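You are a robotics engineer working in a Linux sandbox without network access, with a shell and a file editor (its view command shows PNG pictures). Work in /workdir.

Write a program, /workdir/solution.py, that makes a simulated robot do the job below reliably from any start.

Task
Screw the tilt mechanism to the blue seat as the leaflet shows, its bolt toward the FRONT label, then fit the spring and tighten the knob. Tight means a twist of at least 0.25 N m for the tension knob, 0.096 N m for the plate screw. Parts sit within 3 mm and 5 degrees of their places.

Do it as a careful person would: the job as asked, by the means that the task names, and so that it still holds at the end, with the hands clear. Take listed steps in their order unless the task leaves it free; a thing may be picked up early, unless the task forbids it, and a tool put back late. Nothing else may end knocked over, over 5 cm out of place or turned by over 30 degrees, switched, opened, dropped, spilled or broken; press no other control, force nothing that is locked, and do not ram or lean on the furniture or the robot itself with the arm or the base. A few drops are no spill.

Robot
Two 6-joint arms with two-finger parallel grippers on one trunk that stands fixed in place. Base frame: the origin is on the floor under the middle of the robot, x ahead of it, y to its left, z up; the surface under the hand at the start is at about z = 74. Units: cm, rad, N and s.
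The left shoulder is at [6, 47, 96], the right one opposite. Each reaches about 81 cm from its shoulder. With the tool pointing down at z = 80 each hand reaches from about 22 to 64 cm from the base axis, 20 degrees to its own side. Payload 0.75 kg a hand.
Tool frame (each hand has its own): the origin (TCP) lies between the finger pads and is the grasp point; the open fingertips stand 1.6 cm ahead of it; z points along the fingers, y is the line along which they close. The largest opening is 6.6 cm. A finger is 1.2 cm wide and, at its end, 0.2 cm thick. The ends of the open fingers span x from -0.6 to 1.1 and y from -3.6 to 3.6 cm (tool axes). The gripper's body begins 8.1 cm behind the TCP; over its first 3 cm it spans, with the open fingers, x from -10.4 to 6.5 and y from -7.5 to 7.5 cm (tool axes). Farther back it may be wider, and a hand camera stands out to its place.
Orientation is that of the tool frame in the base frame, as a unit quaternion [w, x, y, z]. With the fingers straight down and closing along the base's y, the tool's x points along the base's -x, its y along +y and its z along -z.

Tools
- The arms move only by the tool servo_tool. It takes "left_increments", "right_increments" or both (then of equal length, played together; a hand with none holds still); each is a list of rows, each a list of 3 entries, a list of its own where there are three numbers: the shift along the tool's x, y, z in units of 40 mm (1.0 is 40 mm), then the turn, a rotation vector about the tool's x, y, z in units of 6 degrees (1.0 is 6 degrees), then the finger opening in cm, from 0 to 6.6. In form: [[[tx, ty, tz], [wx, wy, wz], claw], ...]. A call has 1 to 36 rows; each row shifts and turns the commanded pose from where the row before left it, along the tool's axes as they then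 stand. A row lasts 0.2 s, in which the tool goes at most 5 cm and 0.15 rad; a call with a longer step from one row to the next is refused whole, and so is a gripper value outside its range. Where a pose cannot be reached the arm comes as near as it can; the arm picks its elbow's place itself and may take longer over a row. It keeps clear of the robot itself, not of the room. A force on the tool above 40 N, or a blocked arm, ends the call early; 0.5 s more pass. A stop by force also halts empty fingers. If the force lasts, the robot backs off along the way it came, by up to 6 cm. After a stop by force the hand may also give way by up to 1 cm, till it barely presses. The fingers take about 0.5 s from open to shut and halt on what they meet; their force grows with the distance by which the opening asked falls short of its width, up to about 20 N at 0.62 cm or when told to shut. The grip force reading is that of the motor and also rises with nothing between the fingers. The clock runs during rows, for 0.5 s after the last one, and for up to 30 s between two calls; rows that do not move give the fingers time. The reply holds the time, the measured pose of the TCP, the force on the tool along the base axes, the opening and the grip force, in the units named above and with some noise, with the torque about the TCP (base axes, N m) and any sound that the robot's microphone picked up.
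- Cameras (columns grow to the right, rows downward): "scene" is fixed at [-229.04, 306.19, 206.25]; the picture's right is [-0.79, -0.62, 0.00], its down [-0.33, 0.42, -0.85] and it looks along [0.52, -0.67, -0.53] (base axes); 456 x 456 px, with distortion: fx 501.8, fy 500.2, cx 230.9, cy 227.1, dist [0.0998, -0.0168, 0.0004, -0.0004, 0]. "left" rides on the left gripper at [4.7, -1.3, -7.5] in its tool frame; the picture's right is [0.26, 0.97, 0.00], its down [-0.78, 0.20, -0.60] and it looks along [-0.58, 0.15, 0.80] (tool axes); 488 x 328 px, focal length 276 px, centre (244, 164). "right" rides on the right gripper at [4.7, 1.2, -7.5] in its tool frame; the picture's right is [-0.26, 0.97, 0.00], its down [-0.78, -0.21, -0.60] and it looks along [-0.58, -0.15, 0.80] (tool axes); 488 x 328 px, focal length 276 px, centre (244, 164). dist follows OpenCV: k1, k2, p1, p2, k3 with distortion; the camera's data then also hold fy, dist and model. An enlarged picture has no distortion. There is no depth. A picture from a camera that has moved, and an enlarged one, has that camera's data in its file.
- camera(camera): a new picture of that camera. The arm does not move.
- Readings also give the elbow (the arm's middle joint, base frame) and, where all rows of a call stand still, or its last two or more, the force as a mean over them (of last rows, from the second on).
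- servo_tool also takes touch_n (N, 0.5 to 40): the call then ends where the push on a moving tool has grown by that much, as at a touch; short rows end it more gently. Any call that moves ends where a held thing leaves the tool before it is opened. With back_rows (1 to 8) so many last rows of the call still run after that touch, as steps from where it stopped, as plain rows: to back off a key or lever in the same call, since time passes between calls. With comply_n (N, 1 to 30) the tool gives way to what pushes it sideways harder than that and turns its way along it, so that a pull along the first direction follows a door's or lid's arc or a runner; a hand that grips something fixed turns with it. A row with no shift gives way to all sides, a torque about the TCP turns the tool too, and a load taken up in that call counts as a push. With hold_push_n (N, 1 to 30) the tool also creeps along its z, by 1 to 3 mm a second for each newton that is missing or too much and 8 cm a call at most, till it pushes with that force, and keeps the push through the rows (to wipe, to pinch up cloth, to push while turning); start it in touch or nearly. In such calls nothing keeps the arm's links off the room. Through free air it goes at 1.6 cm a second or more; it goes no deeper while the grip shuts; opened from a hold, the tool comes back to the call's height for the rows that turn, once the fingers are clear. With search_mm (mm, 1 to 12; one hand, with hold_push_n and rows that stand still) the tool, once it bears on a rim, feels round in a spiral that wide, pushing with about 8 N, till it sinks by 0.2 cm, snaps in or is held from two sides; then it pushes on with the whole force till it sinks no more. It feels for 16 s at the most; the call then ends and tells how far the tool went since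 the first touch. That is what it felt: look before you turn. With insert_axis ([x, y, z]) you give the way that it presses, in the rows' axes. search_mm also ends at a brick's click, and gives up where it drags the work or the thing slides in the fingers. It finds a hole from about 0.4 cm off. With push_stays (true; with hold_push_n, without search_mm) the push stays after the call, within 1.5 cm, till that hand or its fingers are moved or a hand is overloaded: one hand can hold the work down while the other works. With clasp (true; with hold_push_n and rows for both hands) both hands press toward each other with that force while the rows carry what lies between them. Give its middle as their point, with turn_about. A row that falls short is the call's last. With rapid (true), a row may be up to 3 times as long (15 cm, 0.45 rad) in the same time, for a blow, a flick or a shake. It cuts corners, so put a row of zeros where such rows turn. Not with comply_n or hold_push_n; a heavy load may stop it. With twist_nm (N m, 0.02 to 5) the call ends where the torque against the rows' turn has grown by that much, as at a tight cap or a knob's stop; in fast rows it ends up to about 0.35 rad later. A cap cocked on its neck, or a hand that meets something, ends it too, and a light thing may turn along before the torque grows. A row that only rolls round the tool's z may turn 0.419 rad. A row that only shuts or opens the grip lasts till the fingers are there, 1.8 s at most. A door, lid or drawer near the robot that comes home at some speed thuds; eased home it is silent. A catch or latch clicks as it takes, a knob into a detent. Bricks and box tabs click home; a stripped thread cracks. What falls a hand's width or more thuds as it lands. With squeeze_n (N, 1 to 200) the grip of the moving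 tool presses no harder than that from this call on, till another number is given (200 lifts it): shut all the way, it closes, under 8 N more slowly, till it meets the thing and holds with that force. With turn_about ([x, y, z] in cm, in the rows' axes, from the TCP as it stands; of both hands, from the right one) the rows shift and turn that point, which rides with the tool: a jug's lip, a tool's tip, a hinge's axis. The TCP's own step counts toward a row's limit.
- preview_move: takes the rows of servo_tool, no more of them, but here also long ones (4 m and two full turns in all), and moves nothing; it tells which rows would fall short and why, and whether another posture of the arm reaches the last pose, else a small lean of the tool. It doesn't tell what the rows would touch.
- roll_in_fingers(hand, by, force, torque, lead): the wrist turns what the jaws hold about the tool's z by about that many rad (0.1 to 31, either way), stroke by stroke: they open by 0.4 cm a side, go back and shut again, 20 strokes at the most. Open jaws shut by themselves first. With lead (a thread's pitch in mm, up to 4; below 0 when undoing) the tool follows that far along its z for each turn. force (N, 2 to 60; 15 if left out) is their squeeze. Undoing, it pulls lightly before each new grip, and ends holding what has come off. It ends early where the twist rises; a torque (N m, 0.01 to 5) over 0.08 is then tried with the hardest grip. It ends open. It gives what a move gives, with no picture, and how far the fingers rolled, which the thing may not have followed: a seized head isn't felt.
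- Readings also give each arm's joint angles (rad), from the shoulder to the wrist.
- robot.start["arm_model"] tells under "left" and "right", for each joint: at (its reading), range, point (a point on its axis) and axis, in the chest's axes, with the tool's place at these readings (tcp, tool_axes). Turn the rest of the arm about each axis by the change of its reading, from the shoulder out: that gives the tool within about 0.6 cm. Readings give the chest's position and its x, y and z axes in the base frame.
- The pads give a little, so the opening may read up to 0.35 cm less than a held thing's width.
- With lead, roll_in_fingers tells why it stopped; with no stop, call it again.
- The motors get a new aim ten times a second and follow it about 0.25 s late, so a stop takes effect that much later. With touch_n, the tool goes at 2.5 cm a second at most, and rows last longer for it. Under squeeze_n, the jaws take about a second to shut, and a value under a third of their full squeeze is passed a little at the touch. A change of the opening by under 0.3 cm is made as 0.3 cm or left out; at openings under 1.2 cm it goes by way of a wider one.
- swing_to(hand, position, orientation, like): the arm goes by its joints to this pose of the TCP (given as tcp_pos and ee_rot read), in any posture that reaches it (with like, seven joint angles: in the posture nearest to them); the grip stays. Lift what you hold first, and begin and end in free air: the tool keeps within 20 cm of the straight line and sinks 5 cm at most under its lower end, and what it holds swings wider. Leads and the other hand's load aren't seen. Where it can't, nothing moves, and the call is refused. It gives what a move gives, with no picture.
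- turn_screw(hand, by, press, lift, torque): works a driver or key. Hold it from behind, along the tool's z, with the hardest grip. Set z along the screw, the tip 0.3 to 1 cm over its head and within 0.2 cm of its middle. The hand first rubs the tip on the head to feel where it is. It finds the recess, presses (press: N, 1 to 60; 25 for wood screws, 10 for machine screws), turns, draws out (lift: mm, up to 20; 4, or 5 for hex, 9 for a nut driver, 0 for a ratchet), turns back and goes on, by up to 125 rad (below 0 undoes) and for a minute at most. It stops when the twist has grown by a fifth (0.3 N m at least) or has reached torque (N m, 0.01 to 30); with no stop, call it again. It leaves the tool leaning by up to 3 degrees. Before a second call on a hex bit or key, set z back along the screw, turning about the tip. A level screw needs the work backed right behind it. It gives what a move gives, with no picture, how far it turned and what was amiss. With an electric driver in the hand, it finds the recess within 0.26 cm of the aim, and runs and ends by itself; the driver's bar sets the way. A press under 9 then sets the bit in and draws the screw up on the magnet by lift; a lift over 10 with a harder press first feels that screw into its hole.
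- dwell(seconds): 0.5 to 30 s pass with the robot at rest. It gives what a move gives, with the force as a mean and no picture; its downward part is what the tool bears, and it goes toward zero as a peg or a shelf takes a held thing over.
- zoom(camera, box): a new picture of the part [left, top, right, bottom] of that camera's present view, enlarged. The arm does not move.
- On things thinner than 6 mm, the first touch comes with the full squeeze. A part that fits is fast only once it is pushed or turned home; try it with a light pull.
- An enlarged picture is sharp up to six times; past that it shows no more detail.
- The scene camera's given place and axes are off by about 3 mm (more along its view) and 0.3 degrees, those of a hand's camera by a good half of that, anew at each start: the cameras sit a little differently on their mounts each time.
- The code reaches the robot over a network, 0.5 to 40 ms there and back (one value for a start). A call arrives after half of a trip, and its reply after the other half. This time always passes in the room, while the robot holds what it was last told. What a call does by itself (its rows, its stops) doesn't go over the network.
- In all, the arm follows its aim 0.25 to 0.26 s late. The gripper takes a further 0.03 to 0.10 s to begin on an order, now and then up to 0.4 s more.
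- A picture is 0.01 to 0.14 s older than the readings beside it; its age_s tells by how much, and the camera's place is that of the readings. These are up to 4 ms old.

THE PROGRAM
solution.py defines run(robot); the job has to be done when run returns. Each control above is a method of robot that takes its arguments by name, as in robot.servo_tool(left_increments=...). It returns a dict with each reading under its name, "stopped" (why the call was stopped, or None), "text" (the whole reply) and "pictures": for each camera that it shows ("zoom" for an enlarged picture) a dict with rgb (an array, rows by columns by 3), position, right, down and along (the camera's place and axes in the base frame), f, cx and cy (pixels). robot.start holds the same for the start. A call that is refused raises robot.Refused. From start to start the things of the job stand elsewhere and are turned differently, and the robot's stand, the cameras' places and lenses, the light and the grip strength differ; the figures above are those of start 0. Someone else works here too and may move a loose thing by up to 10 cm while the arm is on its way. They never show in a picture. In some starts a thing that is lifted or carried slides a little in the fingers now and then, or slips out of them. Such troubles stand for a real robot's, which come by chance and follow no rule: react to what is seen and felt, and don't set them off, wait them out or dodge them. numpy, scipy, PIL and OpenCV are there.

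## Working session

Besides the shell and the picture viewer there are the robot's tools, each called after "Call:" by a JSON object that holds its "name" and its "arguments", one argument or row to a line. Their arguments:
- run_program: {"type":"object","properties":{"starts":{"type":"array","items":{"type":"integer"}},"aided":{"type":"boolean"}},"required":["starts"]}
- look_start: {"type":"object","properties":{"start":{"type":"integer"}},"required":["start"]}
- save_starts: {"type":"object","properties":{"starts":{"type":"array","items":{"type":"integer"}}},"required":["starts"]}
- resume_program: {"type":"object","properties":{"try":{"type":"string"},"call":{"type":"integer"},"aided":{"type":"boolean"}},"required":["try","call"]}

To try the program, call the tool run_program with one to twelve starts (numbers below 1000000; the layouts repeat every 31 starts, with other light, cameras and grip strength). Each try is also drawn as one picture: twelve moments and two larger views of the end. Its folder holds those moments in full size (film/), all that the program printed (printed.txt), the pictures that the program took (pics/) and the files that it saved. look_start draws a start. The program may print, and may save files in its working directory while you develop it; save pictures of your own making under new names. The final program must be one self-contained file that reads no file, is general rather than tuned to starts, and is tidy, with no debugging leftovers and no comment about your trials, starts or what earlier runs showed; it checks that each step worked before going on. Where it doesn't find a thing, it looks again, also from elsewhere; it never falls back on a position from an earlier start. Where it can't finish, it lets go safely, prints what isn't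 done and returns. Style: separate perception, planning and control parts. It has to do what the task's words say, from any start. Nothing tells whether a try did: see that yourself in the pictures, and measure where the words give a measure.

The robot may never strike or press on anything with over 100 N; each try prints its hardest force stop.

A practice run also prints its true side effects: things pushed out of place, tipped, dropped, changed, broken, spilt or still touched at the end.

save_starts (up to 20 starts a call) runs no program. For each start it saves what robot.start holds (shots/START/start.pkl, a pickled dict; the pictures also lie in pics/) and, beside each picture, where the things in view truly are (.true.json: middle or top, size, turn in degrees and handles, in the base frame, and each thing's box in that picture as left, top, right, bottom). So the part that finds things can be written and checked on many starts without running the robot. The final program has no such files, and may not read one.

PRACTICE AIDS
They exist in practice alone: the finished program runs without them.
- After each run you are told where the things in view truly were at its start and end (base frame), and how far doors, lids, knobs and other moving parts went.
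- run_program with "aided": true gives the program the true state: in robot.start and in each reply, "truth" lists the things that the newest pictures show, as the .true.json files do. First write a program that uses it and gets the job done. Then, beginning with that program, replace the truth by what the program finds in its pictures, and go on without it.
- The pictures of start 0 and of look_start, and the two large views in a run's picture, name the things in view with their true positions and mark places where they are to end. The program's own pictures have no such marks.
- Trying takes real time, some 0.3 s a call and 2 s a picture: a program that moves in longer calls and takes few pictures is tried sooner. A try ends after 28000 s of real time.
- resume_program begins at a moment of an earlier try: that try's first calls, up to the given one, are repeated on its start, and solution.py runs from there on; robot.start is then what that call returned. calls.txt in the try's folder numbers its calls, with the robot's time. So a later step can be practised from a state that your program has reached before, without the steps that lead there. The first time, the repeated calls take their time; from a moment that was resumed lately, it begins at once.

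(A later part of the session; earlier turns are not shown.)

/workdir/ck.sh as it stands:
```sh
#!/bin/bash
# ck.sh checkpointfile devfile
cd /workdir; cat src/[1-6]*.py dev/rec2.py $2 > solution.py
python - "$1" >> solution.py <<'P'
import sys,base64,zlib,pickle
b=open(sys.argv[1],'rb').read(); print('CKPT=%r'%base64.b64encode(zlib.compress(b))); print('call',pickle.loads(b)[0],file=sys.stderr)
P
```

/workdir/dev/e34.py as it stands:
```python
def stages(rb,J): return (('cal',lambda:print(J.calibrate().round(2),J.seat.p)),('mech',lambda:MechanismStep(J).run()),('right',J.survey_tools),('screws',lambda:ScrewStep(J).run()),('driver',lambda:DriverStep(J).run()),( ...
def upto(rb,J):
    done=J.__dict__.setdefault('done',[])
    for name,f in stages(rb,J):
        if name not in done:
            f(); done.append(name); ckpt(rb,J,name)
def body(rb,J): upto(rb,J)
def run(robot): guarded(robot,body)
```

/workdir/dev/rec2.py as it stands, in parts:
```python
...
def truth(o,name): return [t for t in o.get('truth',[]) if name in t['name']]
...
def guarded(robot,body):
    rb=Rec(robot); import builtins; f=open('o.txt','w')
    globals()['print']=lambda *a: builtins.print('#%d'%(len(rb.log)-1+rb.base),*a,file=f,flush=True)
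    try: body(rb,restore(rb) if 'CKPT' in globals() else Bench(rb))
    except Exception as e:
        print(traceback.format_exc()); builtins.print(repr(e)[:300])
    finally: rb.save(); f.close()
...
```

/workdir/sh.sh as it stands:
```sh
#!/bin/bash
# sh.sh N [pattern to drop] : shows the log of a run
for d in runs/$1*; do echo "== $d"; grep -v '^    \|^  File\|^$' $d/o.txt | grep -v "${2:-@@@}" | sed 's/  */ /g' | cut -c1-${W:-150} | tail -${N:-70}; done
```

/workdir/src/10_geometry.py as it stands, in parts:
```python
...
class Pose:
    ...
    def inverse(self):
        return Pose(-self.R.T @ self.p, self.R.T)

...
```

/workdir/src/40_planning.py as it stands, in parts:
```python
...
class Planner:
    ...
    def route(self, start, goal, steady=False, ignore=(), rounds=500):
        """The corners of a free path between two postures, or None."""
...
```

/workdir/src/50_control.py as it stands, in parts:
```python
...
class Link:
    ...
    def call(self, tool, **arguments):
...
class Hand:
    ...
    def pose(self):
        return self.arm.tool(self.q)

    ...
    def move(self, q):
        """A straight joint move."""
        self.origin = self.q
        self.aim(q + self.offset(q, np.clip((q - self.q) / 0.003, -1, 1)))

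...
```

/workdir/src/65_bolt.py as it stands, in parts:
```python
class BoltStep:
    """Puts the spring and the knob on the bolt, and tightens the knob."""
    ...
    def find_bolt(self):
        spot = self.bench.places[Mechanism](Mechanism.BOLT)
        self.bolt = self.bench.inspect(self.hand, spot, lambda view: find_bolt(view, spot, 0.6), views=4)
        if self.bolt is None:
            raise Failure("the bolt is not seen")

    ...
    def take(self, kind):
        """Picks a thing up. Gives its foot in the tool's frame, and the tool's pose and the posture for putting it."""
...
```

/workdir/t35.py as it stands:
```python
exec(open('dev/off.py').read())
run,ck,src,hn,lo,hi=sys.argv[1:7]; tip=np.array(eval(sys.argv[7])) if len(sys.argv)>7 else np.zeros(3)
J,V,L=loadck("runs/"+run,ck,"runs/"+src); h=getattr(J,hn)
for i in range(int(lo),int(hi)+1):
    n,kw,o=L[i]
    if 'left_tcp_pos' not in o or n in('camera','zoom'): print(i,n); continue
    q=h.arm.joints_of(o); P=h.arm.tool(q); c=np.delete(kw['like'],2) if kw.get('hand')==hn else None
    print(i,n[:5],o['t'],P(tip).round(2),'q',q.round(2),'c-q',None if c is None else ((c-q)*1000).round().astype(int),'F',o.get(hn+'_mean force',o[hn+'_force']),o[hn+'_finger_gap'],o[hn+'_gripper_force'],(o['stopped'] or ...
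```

```bash
cd /workdir; tail -32 runs/077_start2/o.txt | grep '^#' | cut -c1-170; python t35.py 077_start2 driver 077_start2 right 984 998 | cut -c1-230; python t35.py 077_start1 right 077_start1 right 458 469 | cut -c1-200;  python t35.py 077_start20 screws 077_start20 left 609 617 | cut -c1-200; python t35.py 077_start20 screws 077_start20 right 617 617 | cut -c1-200
```

```text
#995 real 704 s, 996 calls
984 servo 965.6 [ 49.09 -24.4   92.61] q [0.23 0.38 1.63 0.75 1.03 1.13] c-q None F [1.09, 0.54, -1.54] 4.96 0.1  
985 swing 967.1 [ 47.8  -21.56  84.61] q [0.43 0.38 1.94 0.73 0.36 0.36] c-q [  5 -31   2  -3 -11  -6] F [3.2, 1.0, -1.9] 4.96 0.0  
986 swing 968.5 [ 44.15 -22.06  81.94] q [ 0.64  0.37  2.25  0.68 -0.33 -0.39] c-q [  4 -27  -1  20  -4 -21] F [2.3, 0.9, -3.9] 4.96 0.1  
987 dwell 969.5 [ 44.11 -22.13  81.9 ] q [ 0.65  0.37  2.25  0.7  -0.33 -0.41] c-q None F [1.98, 1.35, -2.6] 4.96 0.0  
988 camera
989 swing 970.4 [ 44.51 -21.64  81.57] q [ 0.65  0.39  2.22  0.69 -0.33 -0.4 ] c-q [  0  -3 -13 -18   3  20] F [-1.9, -1.5, 1.3] 4.96 0.1  
990 swing 971.1 [ 45.65 -21.57  80.34] q [ 0.63  0.45  2.18  0.67 -0.34 -0.38] c-q [ -4  -3 -12 -19  -6  16] F [-1.5, -1.2, 1.6] 4.96 0.1  
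991 servo 973.5 [ 49.08 -20.05  76.69] q [ 0.61  0.62  2.02  0.57 -0.34 -0.31] c-q None F [-3.2, -2.1, 1.9] 4.96 0.0  
992 servo 974.8 [ 49.12 -20.01  76.64] q [ 0.6   0.62  2.02  0.56 -0.34 -0.3 ] c-q None F [-2.57, -1.27, 2.26] 2.87 33.4  
993 servo 976.3 [ 49.11 -19.98  80.53] q [ 0.6   0.51  2.03  0.74 -0.25 -0.5 ] c-q None F [2.3, 1.0, -3.5] 2.87 32.9  
994 swing 977.6 [ 43.14 -12.11  88.84] q [ 0.71  0.3   1.97  0.52  0.14 -0.42] c-q [ -1 -32 -15  -7   4   4] F [-0.4, 0.9, -2.7] 2.87 32.9  
995 swing 979.2 [ 36.29 -10.08  97.53] q [ 0.81  0.08  1.9   0.29  0.54 -0.34] c-q [  2 -28 -16  -5   8   5] F [0.0, 0.5, 0.5] 0.0 25.9 : the held thing left the tool ['heard: thud']
458 swing 495.4 [ 31.84 -49.05 111.85] q [-0.12 -0.31  1.7   0.06  1.81 -0.05] c-q None F [0.8, -0.8, -0.2] 2.37 0.1  
459 swing 496.2 [ 31.84 -49.05 111.85] q [-0.12 -0.31  1.7   0.06  1.81 -0.05] c-q None F [1.0, 0.2, -0.4] 2.37 0.0  
460 swing 497.0 [ 31.84 -49.05 111.87] q [-0.12 -0.31  1.7   0.06  1.81 -0.05] c-q None F [0.7, 0.8, -0.5] 2.37 0.1  
461 swing 499.6 [ 31.84 -49.05 111.88] q [-0.12 -0.31  1.7   0.06  1.81 -0.05] c-q None F [0.7, -0.7, -1.1] 2.37 0.0  
462 dwell 500.6 [ 31.84 -49.05 111.89] q [-0.12 -0.31  1.7   0.06  1.81 -0.05] c-q None F [0.61, 0.09, -0.54] 2.37 0.1  
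463 zoom
464 swing 501.9 [ 31.84 -49.05 111.9 ] q [-0.12 -0.31  1.7   0.06  1.81 -0.05] c-q None F [0.9, 0.3, -0.4] 2.37 0.1  
465 swing 503.2 [ 31.83 -49.05 111.9 ] q [-0.12 -0.31  1.7   0.06  1.81 -0.05] c-q None F [0.8, 0.1, -1.1] 2.37 0.0  
466 swing 505.3 [ 39.63 -45.8   99.06] q [ 0.49 -0.06  2.14 -0.89  1.32 -0.53] c-q [  4  -2   3 -12  -4   3] F [0.8, 0.8, 2.6] 2.37 0.0  
467 swing 506.6 [ 40.36 -35.11  93.36] q [ 0.79  0.06  2.37 -1.37  1.08 -0.77] c-q [  3   2   1 -10   1   1] F [0.3, 0.6, 0.5] 2.37 0.1  
468 swing 507.7 [ 37.36 -29.08  89.28] q [ 0.94  0.13  2.48 -1.61  0.96 -0.88] c-q [  3  -3   6 -12  -2  -5] F [0.8, 0.7, 1.3] 2.37 0.0  
469 swing 508.6 [ 34.79 -26.57  86.97] q [ 1.02  0.16  2.54 -1.74  0.9  -0.94] c-q [ 1 -4  4 -7 -5 -9] F [0.3, 1.1, 1.0] 2.37 0.1  
609 dwell 650.4 [ 32.07  48.97 112.02] q [-0.06 -0.31  1.69 -0.05  1.75 -0.07] c-q None F [-1.77, -0.12, -0.84] 2.44 0.1  
610 camera
611 zoom
612 servo 652.0 [ 32.12  48.92 112.03] q [-0.06 -0.31  1.69 -0.05  1.75 -0.07] c-q None F [-1.22, -0.21, -0.66] 6.58 0.0  
613 swing 653.7 [ 34.52  23.05 108.53] q [ 0.33 -0.15  1.86  0.78  1.31  0.54] c-q [ 1 -4  4 14 -6 -1] F [0.9, 0.4, 2.1] 6.58 0.0  
614 swing 655.3 [ 31.2    6.75 107.21] q [0.71 0.01 2.04 1.61 0.85 1.15] c-q [ 1 -1 -1  8 -1  2] F [0.8, 0.2, 1.4] 6.58 0.1  
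615 servo 657.1 [ 31.07   1.31 105.72] q [0.83 0.14 1.93 1.69 0.74 1.12] c-q None F [-2.3, 2.8, 0.3] 6.58 0.0  
616 swing 657.8 [ 31.01   1.23 105.7 ] q [0.83 0.14 1.93 1.7  0.74 1.11] c-q [  2 -20  -7  -4  -2   9] F [0.4, -0.5, -0.7] 6.58 0.0  
617 swing 658.6 [ 30.86   1.09 105.71] q [0.83 0.14 1.93 1.7  0.74 1.11] c-q [  3  -8 -16   0  -3   5] F [-0.3, 1.4, -0.9] 6.58 0.0  
617 swing 658.6 [ 30.94   0.08 101.22] q [ 0.82  0.23  1.93 -1.31 -0.71 -2.1 ] c-q None F [3.1, 2.8, -4.5] 4.15 33.1  Traceback (most recent call last):
  File "/workdir/t35.py", line 5, in <module>
    n,kw,o=L[i]
           ~^^^
KeyError: 996
```

```bash
cd /workdir; grep checkpoint runs/077_start2/o.txt; grep -A12 'checkpoint driver' runs/077_start2/o.txt | cut -c1-150; cat dev/e34.py - > dev/e41.py <<'E'
def body(rb,J):
    h=J.right; B=BoltStep(J); B.find_bolt(); foot,pose,over=B.take(Spring)
    def rel():
        o=J.link.call('camera',camera='right'); t=truth(o,'spring')
        print(h.pose.p,h.gap,[(h.pose.inverse()(x['centre']).round(1),x['tilt']) for x in t])
    rel(); path=h.planner.route(h.q,over)
    for a,b in zip(path,path[1:]):
        for q in np.linspace(a,b,5)[1:]: h.move(q); rel()
def run(robot): guarded(robot,body)
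E
./ck.sh runs/077_start2/driver.ck dev/e41.py
```

```text
#100 checkpoint cal call 100 t 114.5 cpu 10
#400 checkpoint mech call 400 t 408.2 cpu 29
#427 checkpoint right call 427 t 440.6 cpu 34
#686 checkpoint screws call 686 t 686.9 cpu 44
#973 checkpoint driver call 973 t 953.5 cpu 50
#973 checkpoint driver call 973 t 953.5 cpu 50
#977       bolt 0.80 [-0.08  0.1   0.  ]
#986 take spring [ 0.667  0.269 -0.695] [ 0.445  0.565 -0.695] 0.015082193367284884
#988       stands 0.59
#991 at [-0.065  0.055 -0.009]
#992 gap 2.87 [-0.019  0.091 -0.06 ]
#993 REFUSED swing_to it found no way there; nothing moved
#995 Traceback (most recent call last):
  File "solution.py", line 1213, in aim
    reply = self.link.call("swing_to", hand=self.name, position=pose.p.tolist(),
                           orientation=np.roll(Rotation.from_matrix(pose.R).as_quat(), 1).tolist(),
                           like=np.insert(command, 2, 0.0).tolist())
  File "solution.py", line 1144, in callcall 973
```

Call:
{"name": "resume_program", "arguments": {
  "try": "077_start2",
  "call": 973,
  "aided": true
}}

```text
start 2: the program ran to its end; ended at 971 s after 15 calls; force stops 0; side effects: none; picture: runs/078_start2/film.png
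truly, at the start (base frame, cm): blue typist seat middle [52.2, 5.0, 76.9], turned 93.0 degrees; tilt mechanism middle [53.1, 44.4, 78.9], turned -20.0 degrees; tension spring middle [49.4, -20.3, 76.0], turned -72.0 degrees; tension knob middle [43.7, -30.5, 76.4], turned -48.0 degrees; electric cross screwdriver middle [63.5, -34.6, 89.9], turned -89.0 degrees; screw block middle [33.9, -26.8, 75.0], turned -93.0 degrees; cross screwdriver middle [63.4, -26.3, 84.1], turned -89.0 degrees; way bar (green end pushed in: it drives in; red: o middle [63.0, -34.7, 84.8], slid to 0.5 (shut -0.5, open 0.5); electric cross screwdriver shaft middle [63.6, -34.6, 79.5], turned to 0.0 degrees (shut 0.0, open 360.0); tool block middle [63.5, -30.4, 77.5], turned -89.0 degrees
truly, at the end (base frame, cm): blue typist seat middle [52.8, 6.3, 76.9], turned 90.0 degrees; tilt mechanism middle [47.6, 6.3, 84.7], turned 90.0 degrees; tension knob middle [43.7, -30.5, 76.4], turned -48.0 degrees; plate screw middle [60.6, 16.7, 80.5], turned -55.0 degrees; screw block middle [46.5, -13.8, 75.0], turned -1.0 degrees; leaflet middle [86.0, -5.8, 87.3], turned -92.0 degrees; tool block middle [63.4, -30.3, 77.5], turned -89.0 degrees
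truly, parts that move: way bar (green end pushed in: it drives in; red: o slides from -5 (shut) to 5 (open) mm: 5 at the start, 5 to 5 on the way, 5 at the end; electric cross screwdriver shaft turns from 0 (shut) to 360 (open) degrees: 0 at the start, -15323.5 to 0 on the way, -15323.5 at the end
Failure('the bolt is not seen')
```

```bash
cd /workdir; W=200 N=50 ./sh.sh 078
```

```text
== runs/078_start2
#977 bolt 0.23 [-0.6 0.4 0. ]
#981 bolt 0.11 [-0.52 0.48 0. ]
#985 bolt 0.20 [0.5 0.36 0. ]
#988 bolt 0.24 [ 0.02 -0.56 0. ]
#988 Traceback (most recent call last):
<run_path>.Failure: the bolt is not seen
#988 real 14 s, 16 calls
```

```bash
cd /workdir; ls runs/078_start2/ runs/078_start2/film; wc -l runs/078_start2/calls.txt; diff <(cut -d' ' -f1,2,4 runs/077_start2/calls.txt) <(cut -d' ' -f1,2,4 runs/078_start2/calls.txt) | head -12; python - <<'E'
import cv2,glob,numpy as np
f=sorted(glob.glob('/workdir/runs/078_start2/film/*.png')); print(f,cv2.imread(f[0]).shape)
E
```

```text
runs/078_start2/:
calls.txt
film
film.png
log.pkl
o.txt
pics
printed.txt
solution.py

runs/078_start2/film:
00_0s.png
01_35s.png
02_74s.png
03_125s.png
04_178s.png
05_246s.png
06_340s.png
07_467s.png
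08_606s.png
09_748s.png
10_875s.png
11_971s.png
988 runs/078_start2/calls.txt
83,142c83,142
< 83 94.1 swing_to
< 84 95.6 swing_to
< 85 97.8 swing_to
< 86 100.1 swing_to
< 87 101.1 dwell
< 88 101.1 camera
< 89 103.2 swing_to
< 90 104.6 swing_to
< 91 105.6 dwell
< 92 105.6 camera
< 93 107.5 swing_to
['/workdir/runs/078_start2/film/00_0s.png', '/workdir/runs/078_start2/film/01_35s.png', '/workdir/runs/078_start2/film/02_74s.png', '/workdir/runs/078_start2/film/03_125s.png', '/workdir/runs/078_start2/film/04_178s.png', '/workdir/runs/078_start2/film/05_246s.png', '/workdir/runs/078_start2/film/06_340s.png', '/workdir/runs/078_start2/film/07_467s.png', '/workdir/runs/078_start2/film/08_606s.png', '/workdir/runs/078_start2/film/09_748s.png', '/workdir/runs/078_start2/film/10_875s.png', '/workdir/runs/078_start2/film/11_971s.png'] (400, 640, 3)
```

View /workdir/runs/078_start2/film.png

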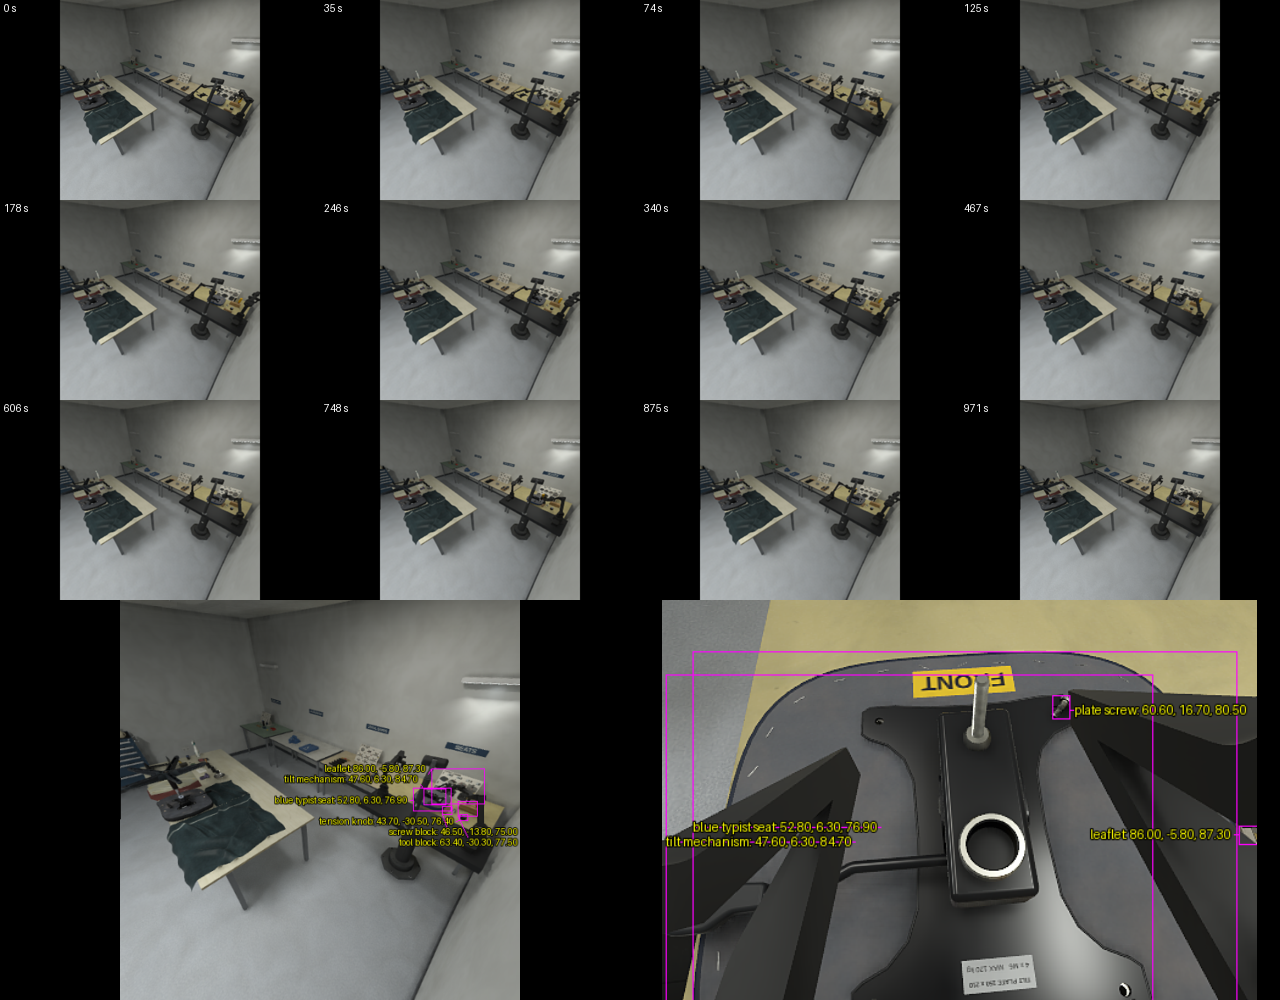

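```bash
cd /workdir && wc -l src/*.py && cat src/10_geometry.py src/20_vision.py
```

```text
   247 src/10_geometry.py
   281 src/20_vision.py
   139 src/25_parts.py
   168 src/30_perception.py
   277 src/40_planning.py
   284 src/50_control.py
   170 src/60_task.py
   182 src/62_mechanism.py
   108 src/63_screws.py
   238 src/64_driver.py
   111 src/65_bolt.py
  2205 total
import itertools
import math

import cv2
import numpy as np
from scipy.optimize import least_squares, nnls
from scipy.spatial import ConvexHull
from scipy.spatial.transform import Rotation

# ======================================================================================
# Geometry and arm kinematics (cm, rad)
# ======================================================================================

UP = np.array([0.0, 0.0, 1.0])
DOWN = np.diag([-1.0, 1.0, -1.0])
deg = math.radians


class Failure(Exception):
    """A step could not be done."""


def rot_x(a):
    c, s = math.cos(a), math.sin(a)
    return np.array([[1.0, 0, 0], [0, c, -s], [0, s, c]])


def rot_y(a):
    c, s = math.cos(a), math.sin(a)
    return np.array([[c, 0, s], [0, 1.0, 0], [-s, 0, c]])


def rot_z(a):
    c, s = math.cos(a), math.sin(a)
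    return np.array([[c, -s, 0], [s, c, 0], [0, 0, 1.0]])


def exp_rot(v):
    return cv2.Rodrigues(np.asarray(v, float).reshape(3, 1))[0]


def log_rot(R):
    return Rotation.from_matrix(R).as_rotvec()


def nearest_rotation(M):
    u, _, vt = np.linalg.svd(M)
    return u @ vt


def unit(v):
    return np.asarray(v, float) / np.linalg.norm(v)


def norm(v):
    return float(np.linalg.norm(v))


def wrap(a, period=2 * math.pi):
    return (a + period / 2) % period - period / 2


def turn_between(a, b):
    """The shortest rotation that takes direction a to direction b."""
    a, b = unit(a), unit(b)
    axis = np.cross(a, b)
    return exp_rot(axis / max(norm(axis), 1e-12) * math.atan2(norm(axis), a @ b))


class Pose:
    """A rigid placement: x -> R x + p."""

    def __init__(self, p=(0.0, 0.0, 0.0), R=None):
        self.p = np.array(p, float)
        self.R = np.eye(3) if R is None else np.array(R, float)

    def __call__(self, points):
        return np.asarray(points, float) @ self.R.T + self.p

    def __matmul__(self, other):
        return Pose(self(other.p), self.R @ other.R)

    def inverse(self):
        return Pose(-self.R.T @ self.p, self.R.T)

    def shifted(self, offset):
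        return Pose(self.p + np.asarray(offset, float), self.R)

    def nudged(self, v):
        """Shifted by v[:3] and turned about its own origin by the rotation vector v[3:]."""
        return Pose(self.p + v[:3], exp_rot(v[3:6]) @ self.R)

    def turned_about(self, point, R):
        return Pose(point + R @ (self.p - point), R @ self.R)

    def toward(self, other, share):
        return self.nudged(np.r_[other.p - self.p, log_rot(other.R @ self.R.T)] * share)

    @property
    def yaw(self):
        return math.atan2(self.R[1, 0], self.R[0, 0])


def leaning(azimuth, lean, roll=0.0):
    """A tool orientation: leaned from straight down toward an azimuth, then rolled about its z."""
    return rot_z(azimuth) @ rot_y(-lean) @ DOWN @ rot_z(roll)


class Arm:
    """One arm. Joint vectors are motor readings; the calibration maps them to true poses."""

    LOW = np.array([-3.054, -1.815, 0.035, -3.054, -1.833, -3.054])
    HIGH = np.array([3.054, 1.222, 3.107, 3.054, 2.199, 3.054])
    # Spread of the calibration: joint zeros, shift and tilt of the base, shift and turn of the camera.
    SPREAD = np.array([0.015, 0.01, 0.01, 0.03, 0.03, 0.05, 0.15, 0.15, 0.2] + [0.006] * 2 + [0.22] * 3 + [0.003] * 3)

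    def __init__(self, name, start):
        model = start["arm_model"][name]
        points = np.array(model["point"])
        self.name = name
        self.side = 1.0 if name == "right" else -1.0
        self.shoulder = np.round(points[1] + start["chest position"], 1)
        self.upper = np.array([5.96, 0.0, 30.0])
        self.fore = 30.0
        self.hand = 19.97
        s = self.side
        self.nominal_mount = Pose([4.714, 1.25 * s, -7.51], nearest_rotation(
            [[-0.2563 * s, -0.7760, -0.5764], [0.9666, -0.2057 * s, -0.1529 * s], [0.0, -0.5963, 0.8028]]))
        self.calibrate(np.zeros(len(self.SPREAD)))

    def calibrate(self, values):
        self.values = np.array(values)
        self.zero = self.values[:6]
        tilt = exp_rot([values[9], values[10], 0.0])
        self.base = Pose(self.shoulder + values[6:9] - tilt @ self.shoulder, tilt)
        self.mount = self.nominal_mount.nudged(self.values[11:17])

    def chain(self, q):
        """Nominal tool pose, a point on each joint's axis, and the axes."""
        s = self.side
        R1 = rot_z(s * q[0])
        R2 = R1 @ rot_y(q[1])
        R3 = R2 @ rot_y(q[2])
        R4 = R3 @ rot_z(s * q[3])
        R5 = R4 @ rot_y(q[4])
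        R6 = R5 @ rot_z(s * q[5])
        elbow = self.shoulder + R2 @ self.upper
        wrist = elbow + R3[:, 2] * self.fore
        points = np.array([self.shoulder, self.shoulder, elbow, wrist, wrist, wrist])
        axes = np.array([s * UP, R1[:, 1], R1[:, 1], s * R3[:, 2], R4[:, 1], s * R5[:, 2]])
        return Pose(wrist + R6[:, 2] * self.hand, R6), points, axes

    def links(self, postures):
        """For many postures at once: true elbows, wrists and tool orientations."""
        q = np.atleast_2d(postures) + self.zero
        s = self.side
        upper = Rotation.from_euler("ZY", np.c_[s * q[:, 0], q[:, 1]]).as_matrix()
        fore = Rotation.from_euler("ZY", np.c_[s * q[:, 0], q[:, 1] + q[:, 2]]).as_matrix()
        tool = fore @ Rotation.from_euler("ZYZ", q[:, 3:] * [s, 1, s]).as_matrix()
        elbow = self.shoulder + upper @ self.upper
        return self.base(elbow), self.base(elbow + fore[:, :, 2] * self.fore), self.base.R @ tool

    def tool(self, q):
        return self.base @ self.chain(q + self.zero)[0]

    def bearing(self, point):
        """The azimuth in which a point lies from the shoulder."""
        return math.atan2(point[1] - self.shoulder[1], point[0] - self.shoulder[0])

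    def camera(self, q):
        return self.tool(q) @ self.mount

    def jacobian(self, q, point=(0.0, 0.0, 0.0)):
        pose, points, axes = self.chain(q)
        return np.vstack([np.cross(axes, pose(point) - points).T, axes.T])

    def weight(self, q):
        """The torque (N m) that the arm's own weight puts on each joint."""
        pose, points, axes = self.chain(q)
        parts = (0.3 * points[1] + 0.7 * points[2], 7.8, 2), ((points[2] + points[3]) / 2, 5.4, 3), \
            (pose([-0.5, 0, -11]), 7.4, 6)
        return sum((np.cross(place - points, -newtons * UP) * axes).sum(1) * (np.arange(6) < joints)
                   for place, newtons, joints in parts) / 100

    def joints_of(self, reply):
        """The joint readings, sharpened by the finer reading of the tool's pose."""
        q = np.delete(np.array(reply[self.name + "_joint angles"], float), 2)
        w, x, y, z = reply[self.name + "_ee_rot"]
        pose, J = self.chain(q)[0], self.jacobian(q)
        turn = log_rot(Rotation.from_quat([x, y, z, w]).as_matrix() @ pose.R.T)
        A = np.vstack([J[:3] / 0.012, J[3:] / 0.0008, np.eye(6) / 0.0006])
        b = np.r_[(reply[self.name + "_tcp_pos"] - pose.p) / 0.012, turn / 0.0008, np.zeros(6)]
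        return q + np.linalg.lstsq(A, b, rcond=None)[0]

    def postures(self, pose, margin=0.05):
        """The elbow-up joint vectors that put the tool at a true pose."""
        pose = self.base.inverse() @ pose
        d = pose.p - pose.R[:, 2] * self.hand - self.shoulder
        length, offset = norm(self.upper), math.atan2(self.upper[0], self.upper[2])
        c = (d @ d - length ** 2 - self.fore ** 2) / (2 * length * self.fore)
        if abs(c) >= 1:
            return []
        bend, pan = math.acos(c), math.atan2(d[1], d[0])
        lift = (math.atan2(math.hypot(d[0], d[1]), d[2]) - offset
                - math.atan2(self.fore * math.sin(bend), length + self.fore * c))
        M = (rot_z(pan) @ rot_y(lift + bend + offset)).T @ pose.R
        found = []
        for k in (1.0, -1.0):
            q = np.array([self.side * pan, lift, bend + offset,
                          self.side * math.atan2(k * M[1, 2], k * M[0, 2]),
                          k * math.acos(min(1.0, max(-1.0, M[2, 2]))),
                          self.side * math.atan2(k * M[2, 1], -k * M[2, 0])])
            if (q > self.LOW + margin).all() and (q < self.HIGH - margin).all():
                found.append(q - self.zero)
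        return found

    def between(self, a, b, count):
        """Postures from a to b on which the tool turns evenly about one axis; None if the wrist cannot follow."""
        path = np.linspace(a, b, count) + self.zero
        begin, end = self.chain(path[0])[0].R, self.chain(path[-1])[0].R
        tool = Rotation.from_rotvec(np.outer(np.linspace(0, 1, count), log_rot(end @ begin.T))).as_matrix() @ begin
        fore = Rotation.from_euler("ZY", np.c_[self.side * path[:, 0], path[:, 1] + path[:, 2]]).as_matrix()
        M, k = fore.transpose(0, 2, 1) @ tool, math.copysign(1.0, path[0, 4])
        path[:, 3] = self.side * np.arctan2(k * M[:, 1, 2], k * M[:, 0, 2])
        path[:, 4] = k * np.arccos(M[:, 2, 2].clip(-1, 1))
        path[:, 5] = self.side * np.arctan2(k * M[:, 2, 1], -k * M[:, 2, 0])
        path -= self.zero
        smooth = np.abs(np.diff(path, axis=0)).max() < 0.5 and norm(path[-1] - b) < 0.01
        return path if smooth and (path > self.LOW + 0.02).all() and (path < self.HIGH - 0.02).all() else None

    def without_shoulder(self, q, pose, point, swivel):
        """A posture with the shoulder's lift as in q, in which a point of the tool lies as in a pose.

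        The tool tilts as little as needed, or, with swivel, turns about the vertical instead.
        """
        weights = np.array([1.0, 1.0, 1.0, 20.0, 20.0, 0.3]) if swivel else np.array([1.0, 1.0, 1.0, 1.0, 1.0, 1.0])
        for _ in range(12):
            now = self.tool(q)
            miss = np.r_[pose(point) - now(point), log_rot(pose.R @ now.R.T)] * weights
            change = np.insert(np.linalg.lstsq(np.delete(self.jacobian(q, point), 1, 1) * weights[:, None], miss, rcond=None)[0], 1, 0.0)
            q = q + change * min(1.0, 0.1 / (np.abs(change).max() + 1e-9))
        return q

    def solve(self, pose, near, margin=0.05):
        """The posture for a pose that lies nearest to another one, or None."""
        return min(self.postures(pose, margin), key=lambda q: norm(q - near), default=None)


# ======================================================================================
# Perception
# ======================================================================================

FOCAL = 275.5
SIZE = np.array([488.0, 328.0])


class View:
    """A picture of a hand's camera. Its place follows the arm's calibration."""

    FINGER = np.array([(x, y, z) for xs, ys, z in (((-0.6, 0.6), (-0.05, 0.3), 1.7), ((-2.0, 2.4), (-0.05, 2.0), -2.8),
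                                                   ((-2.8, 3.3), (-0.05, 2.6), -4.6), ((-2.8, 3.3), (-0.05, 2.6), -6.2))
                       for x in xs for y in ys])
    FINGER_FACES = ConvexHull(FINGER).equations

    def __init__(self, arm, q, gap, picture=None, spheres=None):
        """spheres are the centres and radii that cover the other arm."""
        self.arm = arm
        self.q = q
        self.gap = gap
        self.spheres = spheres
        self.f, self.centre = FOCAL, SIZE / 2
        self._clear = None
        if picture is not None:
            self.rgb = picture["rgb"].astype(np.float32)
            self.f, self.centre = picture["f"], np.array([picture["cx"], picture["cy"]])

    @property
    def pose(self):
        return self.arm.camera(self.q)

    def project(self, points):
        local = self.pose.inverse()(points)
        return local[..., :2] / np.maximum(local[..., 2:], 0.1) * self.f + self.centre

    def rays(self, pixels):
        flat = (np.asarray(pixels, float) - self.centre) / self.f
        return np.concatenate([flat, np.ones_like(flat[..., :1])], axis=-1) @ self.pose.R.T

    def on_level(self, pixels, z):
        """Where the pixels' rays meet a level plane."""
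        rays, eye = self.rays(pixels), self.pose.p
        return eye + rays * (z - eye[2]) / rays[..., 2:]

    def shows(self, points, border=1.0, slack=0.1):
        """Which points lie in the picture and not behind a finger or the other arm."""
        pixels = self.project(points)
        seen = ((pixels > border) & (pixels < SIZE - border)).all(-1)
        eye = self.arm.mount.p
        sight = self.arm.tool(self.q).inverse()(points) - eye
        for side in (np.array([1, 1, 1]), np.array([1, -1, 1])):
            outside = self.FINGER_FACES[:, :3] @ (eye * side - [0, self.gap / 2, 0]) + self.FINGER_FACES[:, 3] - slack
            rate = (sight * side) @ self.FINGER_FACES[:, :3].T + 1e-9
            crossing = -outside / rate
            seen &= np.where(rate < 0, crossing, 0).max(-1) > np.where(rate > 0, crossing, 1).min(-1).clip(max=1)
        if self.spheres is not None:
            sight, centres = points - self.pose.p, self.spheres[0] - self.pose.p
            along, length = sight @ centres.T, (sight ** 2).sum(-1, keepdims=True)
            share = np.clip(along / length, 0, 1)
            seen &= ((centres ** 2).sum(1) - 2 * share * along + share ** 2 * length > self.spheres[1] ** 2).all(-1)
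        return seen

    def clear(self):
        """A coarse picture of where distant things would show."""
        if self._clear is None:
            pixels = np.dstack(np.meshgrid(np.arange(2, SIZE[0], 4), np.arange(2, SIZE[1], 4)))
            self._clear = self.shows(self.pose.p + 60 * self.rays(pixels), 0, 0.3).astype(np.uint8)
        return self._clear

    def sample(self, points):
        """The colours at a grid of points in space."""
        pixels = (self.project(points) - 0.5).astype(np.float32)
        return cv2.remap(self.rgb, pixels[..., 0], pixels[..., 1], cv2.INTER_CUBIC, borderMode=cv2.BORDER_REPLICATE)

    def grain(self, point):
        """The size of a pixel at a point."""
        return norm(point - self.pose.p) / self.f


def brightness(rgb):
    return np.log(np.maximum(rgb.mean(-1), 0) + 25)


def faint(rgb):
    """Brightness, for edges of little contrast."""
    return 2.5 * brightness(rgb)


def warmth(rgb):
    """High for yellow, orange and wood; near zero for grey, black and steel."""
    return 4 * (rgb[..., 0] - rgb[..., 2]) / (np.maximum(rgb.sum(-1), 0) + 90)


def redness(rgb):
    """High for wood; near zero for the table, grey and steel."""
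    return 12 * (rgb[..., 0] - rgb[..., 1]) / (np.maximum(rgb.sum(-1), 0) + 90)


def yellowness(rgb):
    """High for the electric driver's body; low for the table and wood, near zero for the rest."""
    return (rgb[..., :2].min(-1) - rgb[..., 2]) / 120


class Outline:
    """Points along an edge, with the directions that lead from its higher shade to its lower one.

    A wall of some depth may hang from the edge, facing outward (depth > 0) or inward (depth < 0).
    Where that wall shows, the edge to be seen is its foot. A glossy edge may be brighter on either side.
    """

    def __init__(self, points, outward, shade=brightness, depth=0.0, glossy=False, along=None):
        """along is the direction of an edge that is not level."""
        self.points = np.array(points, float)
        self.outward = np.array(outward, float)
        self.along = np.cross(self.outward, UP) if along is None else np.array(along, float)
        self.shade = shade
        self.depth = depth
        self.glossy = glossy

    def part(self, which):
        return Outline(self.points[which], self.outward[which], self.shade, self.depth, self.glossy)

    @classmethod
    def circle(cls, centre, radius, sign=1, count=48, **options):
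        """A level circle; with sign 1 the shade is higher inside."""
        angles = np.arange(count) * 2 * math.pi / count
        spokes = np.c_[np.cos(angles), np.sin(angles), np.zeros(count)]
        return cls(centre + radius * spokes, sign * spokes, **options)

    @classmethod
    def polygon(cls, corners, z, sign=1, spacing=0.3, **options):
        """A level polygon with its corners counter-clockwise."""
        points, outward = [], []
        for a, b in zip(corners, np.roll(corners, -1, axis=0)):
            count, along = max(1, round(norm(b - a) / spacing)), unit(b - a)
            points += [[*(a + (b - a) * (i + 0.5) / count), z] for i in range(count)]
            outward += [[sign * along[1], -sign * along[0], 0.0]] * count
        return cls(points, outward, **options)

    @classmethod
    def rectangle(cls, low, high, z, **options):
        return cls.polygon(np.array([low, (high[0], low[1]), high, (low[0], high[1])], float), z, **options)

    @classmethod
    def flank(cls, a, b, radius, eye, toward, spacing=0.15, **options):
        """One side of a round bar from a to b, as it shows from an eye: the side that faces toward a direction."""
        along = unit(np.subtract(b, a))
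        sight = np.cross(along, np.cross(a - eye, along))
        side, sine = unit(np.cross(along, sight)), radius / norm(sight)
        outward = side * math.copysign(math.sqrt(1 - sine ** 2), side @ toward) - unit(sight) * sine
        points = np.linspace(a, b, round(norm(np.subtract(b, a)) / spacing)) + radius * outward
        return cls(points, [outward] * len(points), along=along, **options)

    def at(self, pose, eye):
        """The edge as it shows from a point when its thing is at a pose."""
        points, outward = pose(self.points), self.outward @ pose.R.T
        wall = self.depth * ((eye - points) * outward).sum(1) > 0
        return Outline(points - np.outer(wall * abs(self.depth), pose.R[:, 2]), outward, self.shade, along=self.along @ pose.R.T)

    def trace(self, view, reach):
        """For each point: how far outward the edge really lies, how clear it is (0 to 1), and if it is in view."""
        across = np.linalg.norm(view.project(self.points + 0.01 * self.outward) - view.project(self.points), axis=1)
        step = np.maximum(0.005 / np.maximum(across, 1e-6), reach / 30)
        marks = np.arange(-36, 37)
        offsets = step[:, None] * marks
        strip = self.shade(view.sample(self.points[:, None] + offsets[..., None] * self.outward[:, None]))
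        fall = -cv2.sepFilter2D(strip, -1, np.float32([-1, -3, -4, -3, 0, 3, 4, 3, 1]) / 11, np.float32([1]))
        best = np.where(np.abs(offsets) <= np.maximum(reach, step[:, None]), fall, -9)[:, 1:-1].argmax(1) + 1
        before, peak, after = (fall[np.arange(len(best)), best + k] for k in (-1, 0, 1))
        fraction = np.clip((before - after) / np.minimum(2 * (before - 2 * peak + after), -1e-6), -1, 1)
        found = (marks[best] + fraction) * step
        shown = view.shows(self.points + found[:, None] * self.outward, 3, 0.25)
        real = (peak >= before) & (peak >= after) & shown
        return found, real * np.clip(peak / 0.15 - 0.2, 0, 1), shown


def robust_solve(A, b, weights, scale, prior):
    """Least squares that lets go of residuals well beyond scale. Gives the solution and each row's last weight."""
    x = np.zeros(A.shape[1])
    for spread in scale * np.array([30, 10, 5, 3, 2, 1.5, 1, 1, 1]):
        w = weights / (1 + ((A @ x - b) / spread) ** 2) ** 2
        x = np.linalg.solve(A.T @ (A * w[:, None]) + np.diag((scale / np.asarray(prior)) ** 2), A.T @ (w * b))
    return x, w


def fit_outlines(views, outlines, pose, reach, free="xy", needed=0.6):
    """Moves a pose until its outlines lie on the edges in the views.

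    free names what may change: x, y, z, t (turn), a and b (tilts). Gives the pose and the share of the points in
    view that fit; if less than the needed part of them is in view, the lacking ones count as misfits.
    """
    prior = [(3.0 if name in "xyz" else 0.5) if name in free else 1e-7 for name in "xyzabt"] + [0.03] * len(outlines)
    scale = max(0.02, 0.6 * min(view.grain(pose.p) for view in views))
    for share in (1.0, 0.5, 0.25):
        rows, misses, weights, in_view = [], [], [], 0
        for view, (k, outline) in itertools.product(views, enumerate(outlines)):
            placed = outline.at(pose, view.pose.p)
            found, clear, shown = placed.trace(view, max(reach * share, 2.5 * scale))
            sight = placed.points - view.pose.p
            normal = np.cross(placed.along, sight)
            normal *= (np.sign((normal * placed.outward).sum(1)) / np.linalg.norm(normal, axis=1))[:, None]
            slant = (normal * placed.outward).sum(1)
            growth = np.zeros((len(found), len(outlines)))
            growth[:, k] = 1
            rows.append(np.c_[normal, np.cross(placed.points - pose.p, normal), growth])
            misses.append(found * slant)
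            weights.append(clear)
            in_view += shown.sum()
        change, weights = robust_solve(np.vstack(rows), np.concatenate(misses), np.concatenate(weights), scale, prior)
        pose = pose.nudged(change)
    return pose, weights.sum() / max(in_view, needed * len(weights) / len(views))


class Plan:
    """A view redrawn as seen from straight above, on the level of a centre point."""

    def __init__(self, view, centre, half, step):
        cells = math.ceil(half / step)
        size, camera = (2 * cells + 1,) * 2, view.pose
        self.corner, self.step = centre - [cells * step, cells * step, 0], step
        local = camera.R.T @ np.c_[[step, 0, 0], [0, step, 0], self.corner - camera.p]
        rgb, spacing = view.rgb, step / view.grain(centre)
        if spacing > 1.3:
            rgb = cv2.GaussianBlur(rgb, (0, 0), 0.4 * spacing)

        def redrawn(image, shrink, **options):
            f, (cx, cy) = view.f / shrink, view.centre / shrink - 0.5
            return cv2.warpPerspective(image, np.array([[f, 0, cx], [0, f, cy], [0, 0, 1]]) @ local, size, **options)

        self.rgb = redrawn(rgb, 1, flags=cv2.INTER_CUBIC | cv2.WARP_INVERSE_MAP, borderMode=cv2.BORDER_REPLICATE)
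        ahead = local[2, 0] * np.arange(size[0]) + local[2, 1] * np.arange(size[0])[:, None] + local[2, 2] > 1
        self.seen = ahead & (redrawn(view.clear(), 4, flags=cv2.INTER_NEAREST | cv2.WARP_INVERSE_MAP) > 0)
        self.blur = max(1.0, 0.8 * view.grain(centre) / step)

    def slopes(self, shade):
        """The direction of the shade's fall; of unit length where there is a clear edge."""
        image = cv2.GaussianBlur(shade(self.rgb), (0, 0), self.blur)
        gx, gy = (cv2.Sobel(image, -1, *order) * self.blur / 8 for order in ((1, 0), (0, 1)))
        size = np.sqrt(gx ** 2 + gy ** 2 + 0.035 ** 2)
        return -gx / size * self.seen, -gy / size * self.seen


def facing(x, y, glossy):
    """A direction; for glossy edges with its angle doubled, so that opposite directions agree."""
    return (x * x - y * y, 2 * x * y) if glossy else (x, y)


def search(views, outlines, centre, half, step, yaws=(0.0,), count=1, needed=0.6):
    """The places within half of a centre where level outlines match the views best: (score, pose) pairs."""
    rim = math.ceil(max(np.linalg.norm(o.points[:, :2], axis=1).max() for o in outlines) / step) + 1
    outlines = outlines + [Outline(o.points - abs(o.depth) * UP, o.outward, o.shade) for o in outlines if abs(o.depth) > 1]
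    layers = []
    for z, shade, glossy in dict.fromkeys((o.points[0, 2], o.shade, o.glossy) for o in outlines):
        plans = [Plan(view, centre + z * UP, half + rim * step, step) for view in views]
        own = [o for o in outlines if (o.points[0, 2], o.shade, o.glossy) == (z, shade, glossy)]
        maps = [[*facing(*plan.slopes(shade), glossy), plan.seen] for plan in plans]
        layers.append((np.vstack([o.points for o in own]), np.vstack([o.outward for o in own]), glossy,
                       np.sum(maps, axis=0, dtype=np.float32)))
    enough = 1.15 * needed * sum(len(o.points) for o in outlines) * min(len(views), 1.5)
    best = turn = None
    for yaw in yaws:
        sums = 0
        for points, outward, glossy, maps in layers:
            cells = np.round(points @ rot_z(yaw).T / step).astype(int) + rim
            kernels = np.zeros((3, 2 * rim + 1, 2 * rim + 1), np.float32)
            for kernel, values in zip(kernels, [*facing(*(outward @ rot_z(yaw).T).T[:2], glossy), 1.0]):
                np.add.at(kernel, (cells[:, 1], cells[:, 0]), values)
            sums = sums + np.array([cv2.filter2D(image, -1, kernel)[rim:-rim, rim:-rim]
                                    for image, kernel in zip(maps, kernels)])
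        score = (sums[0] + sums[1]) / np.maximum(sums[2], enough)
        turn = np.full(score.shape, yaw) if best is None else np.where(score > best, yaw, turn)
        best = score if best is None else np.maximum(best, score)
    found = []
    for _ in range(count):
        row, column = np.unravel_index(best.argmax(), best.shape)
        offset = (np.array([column, row]) - len(best) // 2) * step
        found.append((float(best[row, column]), Pose(centre + np.r_[offset, 0], rot_z(turn[row, column]))))
        cv2.circle(best, (int(column), int(row)), rim, -1.0, -1)
    return found
```

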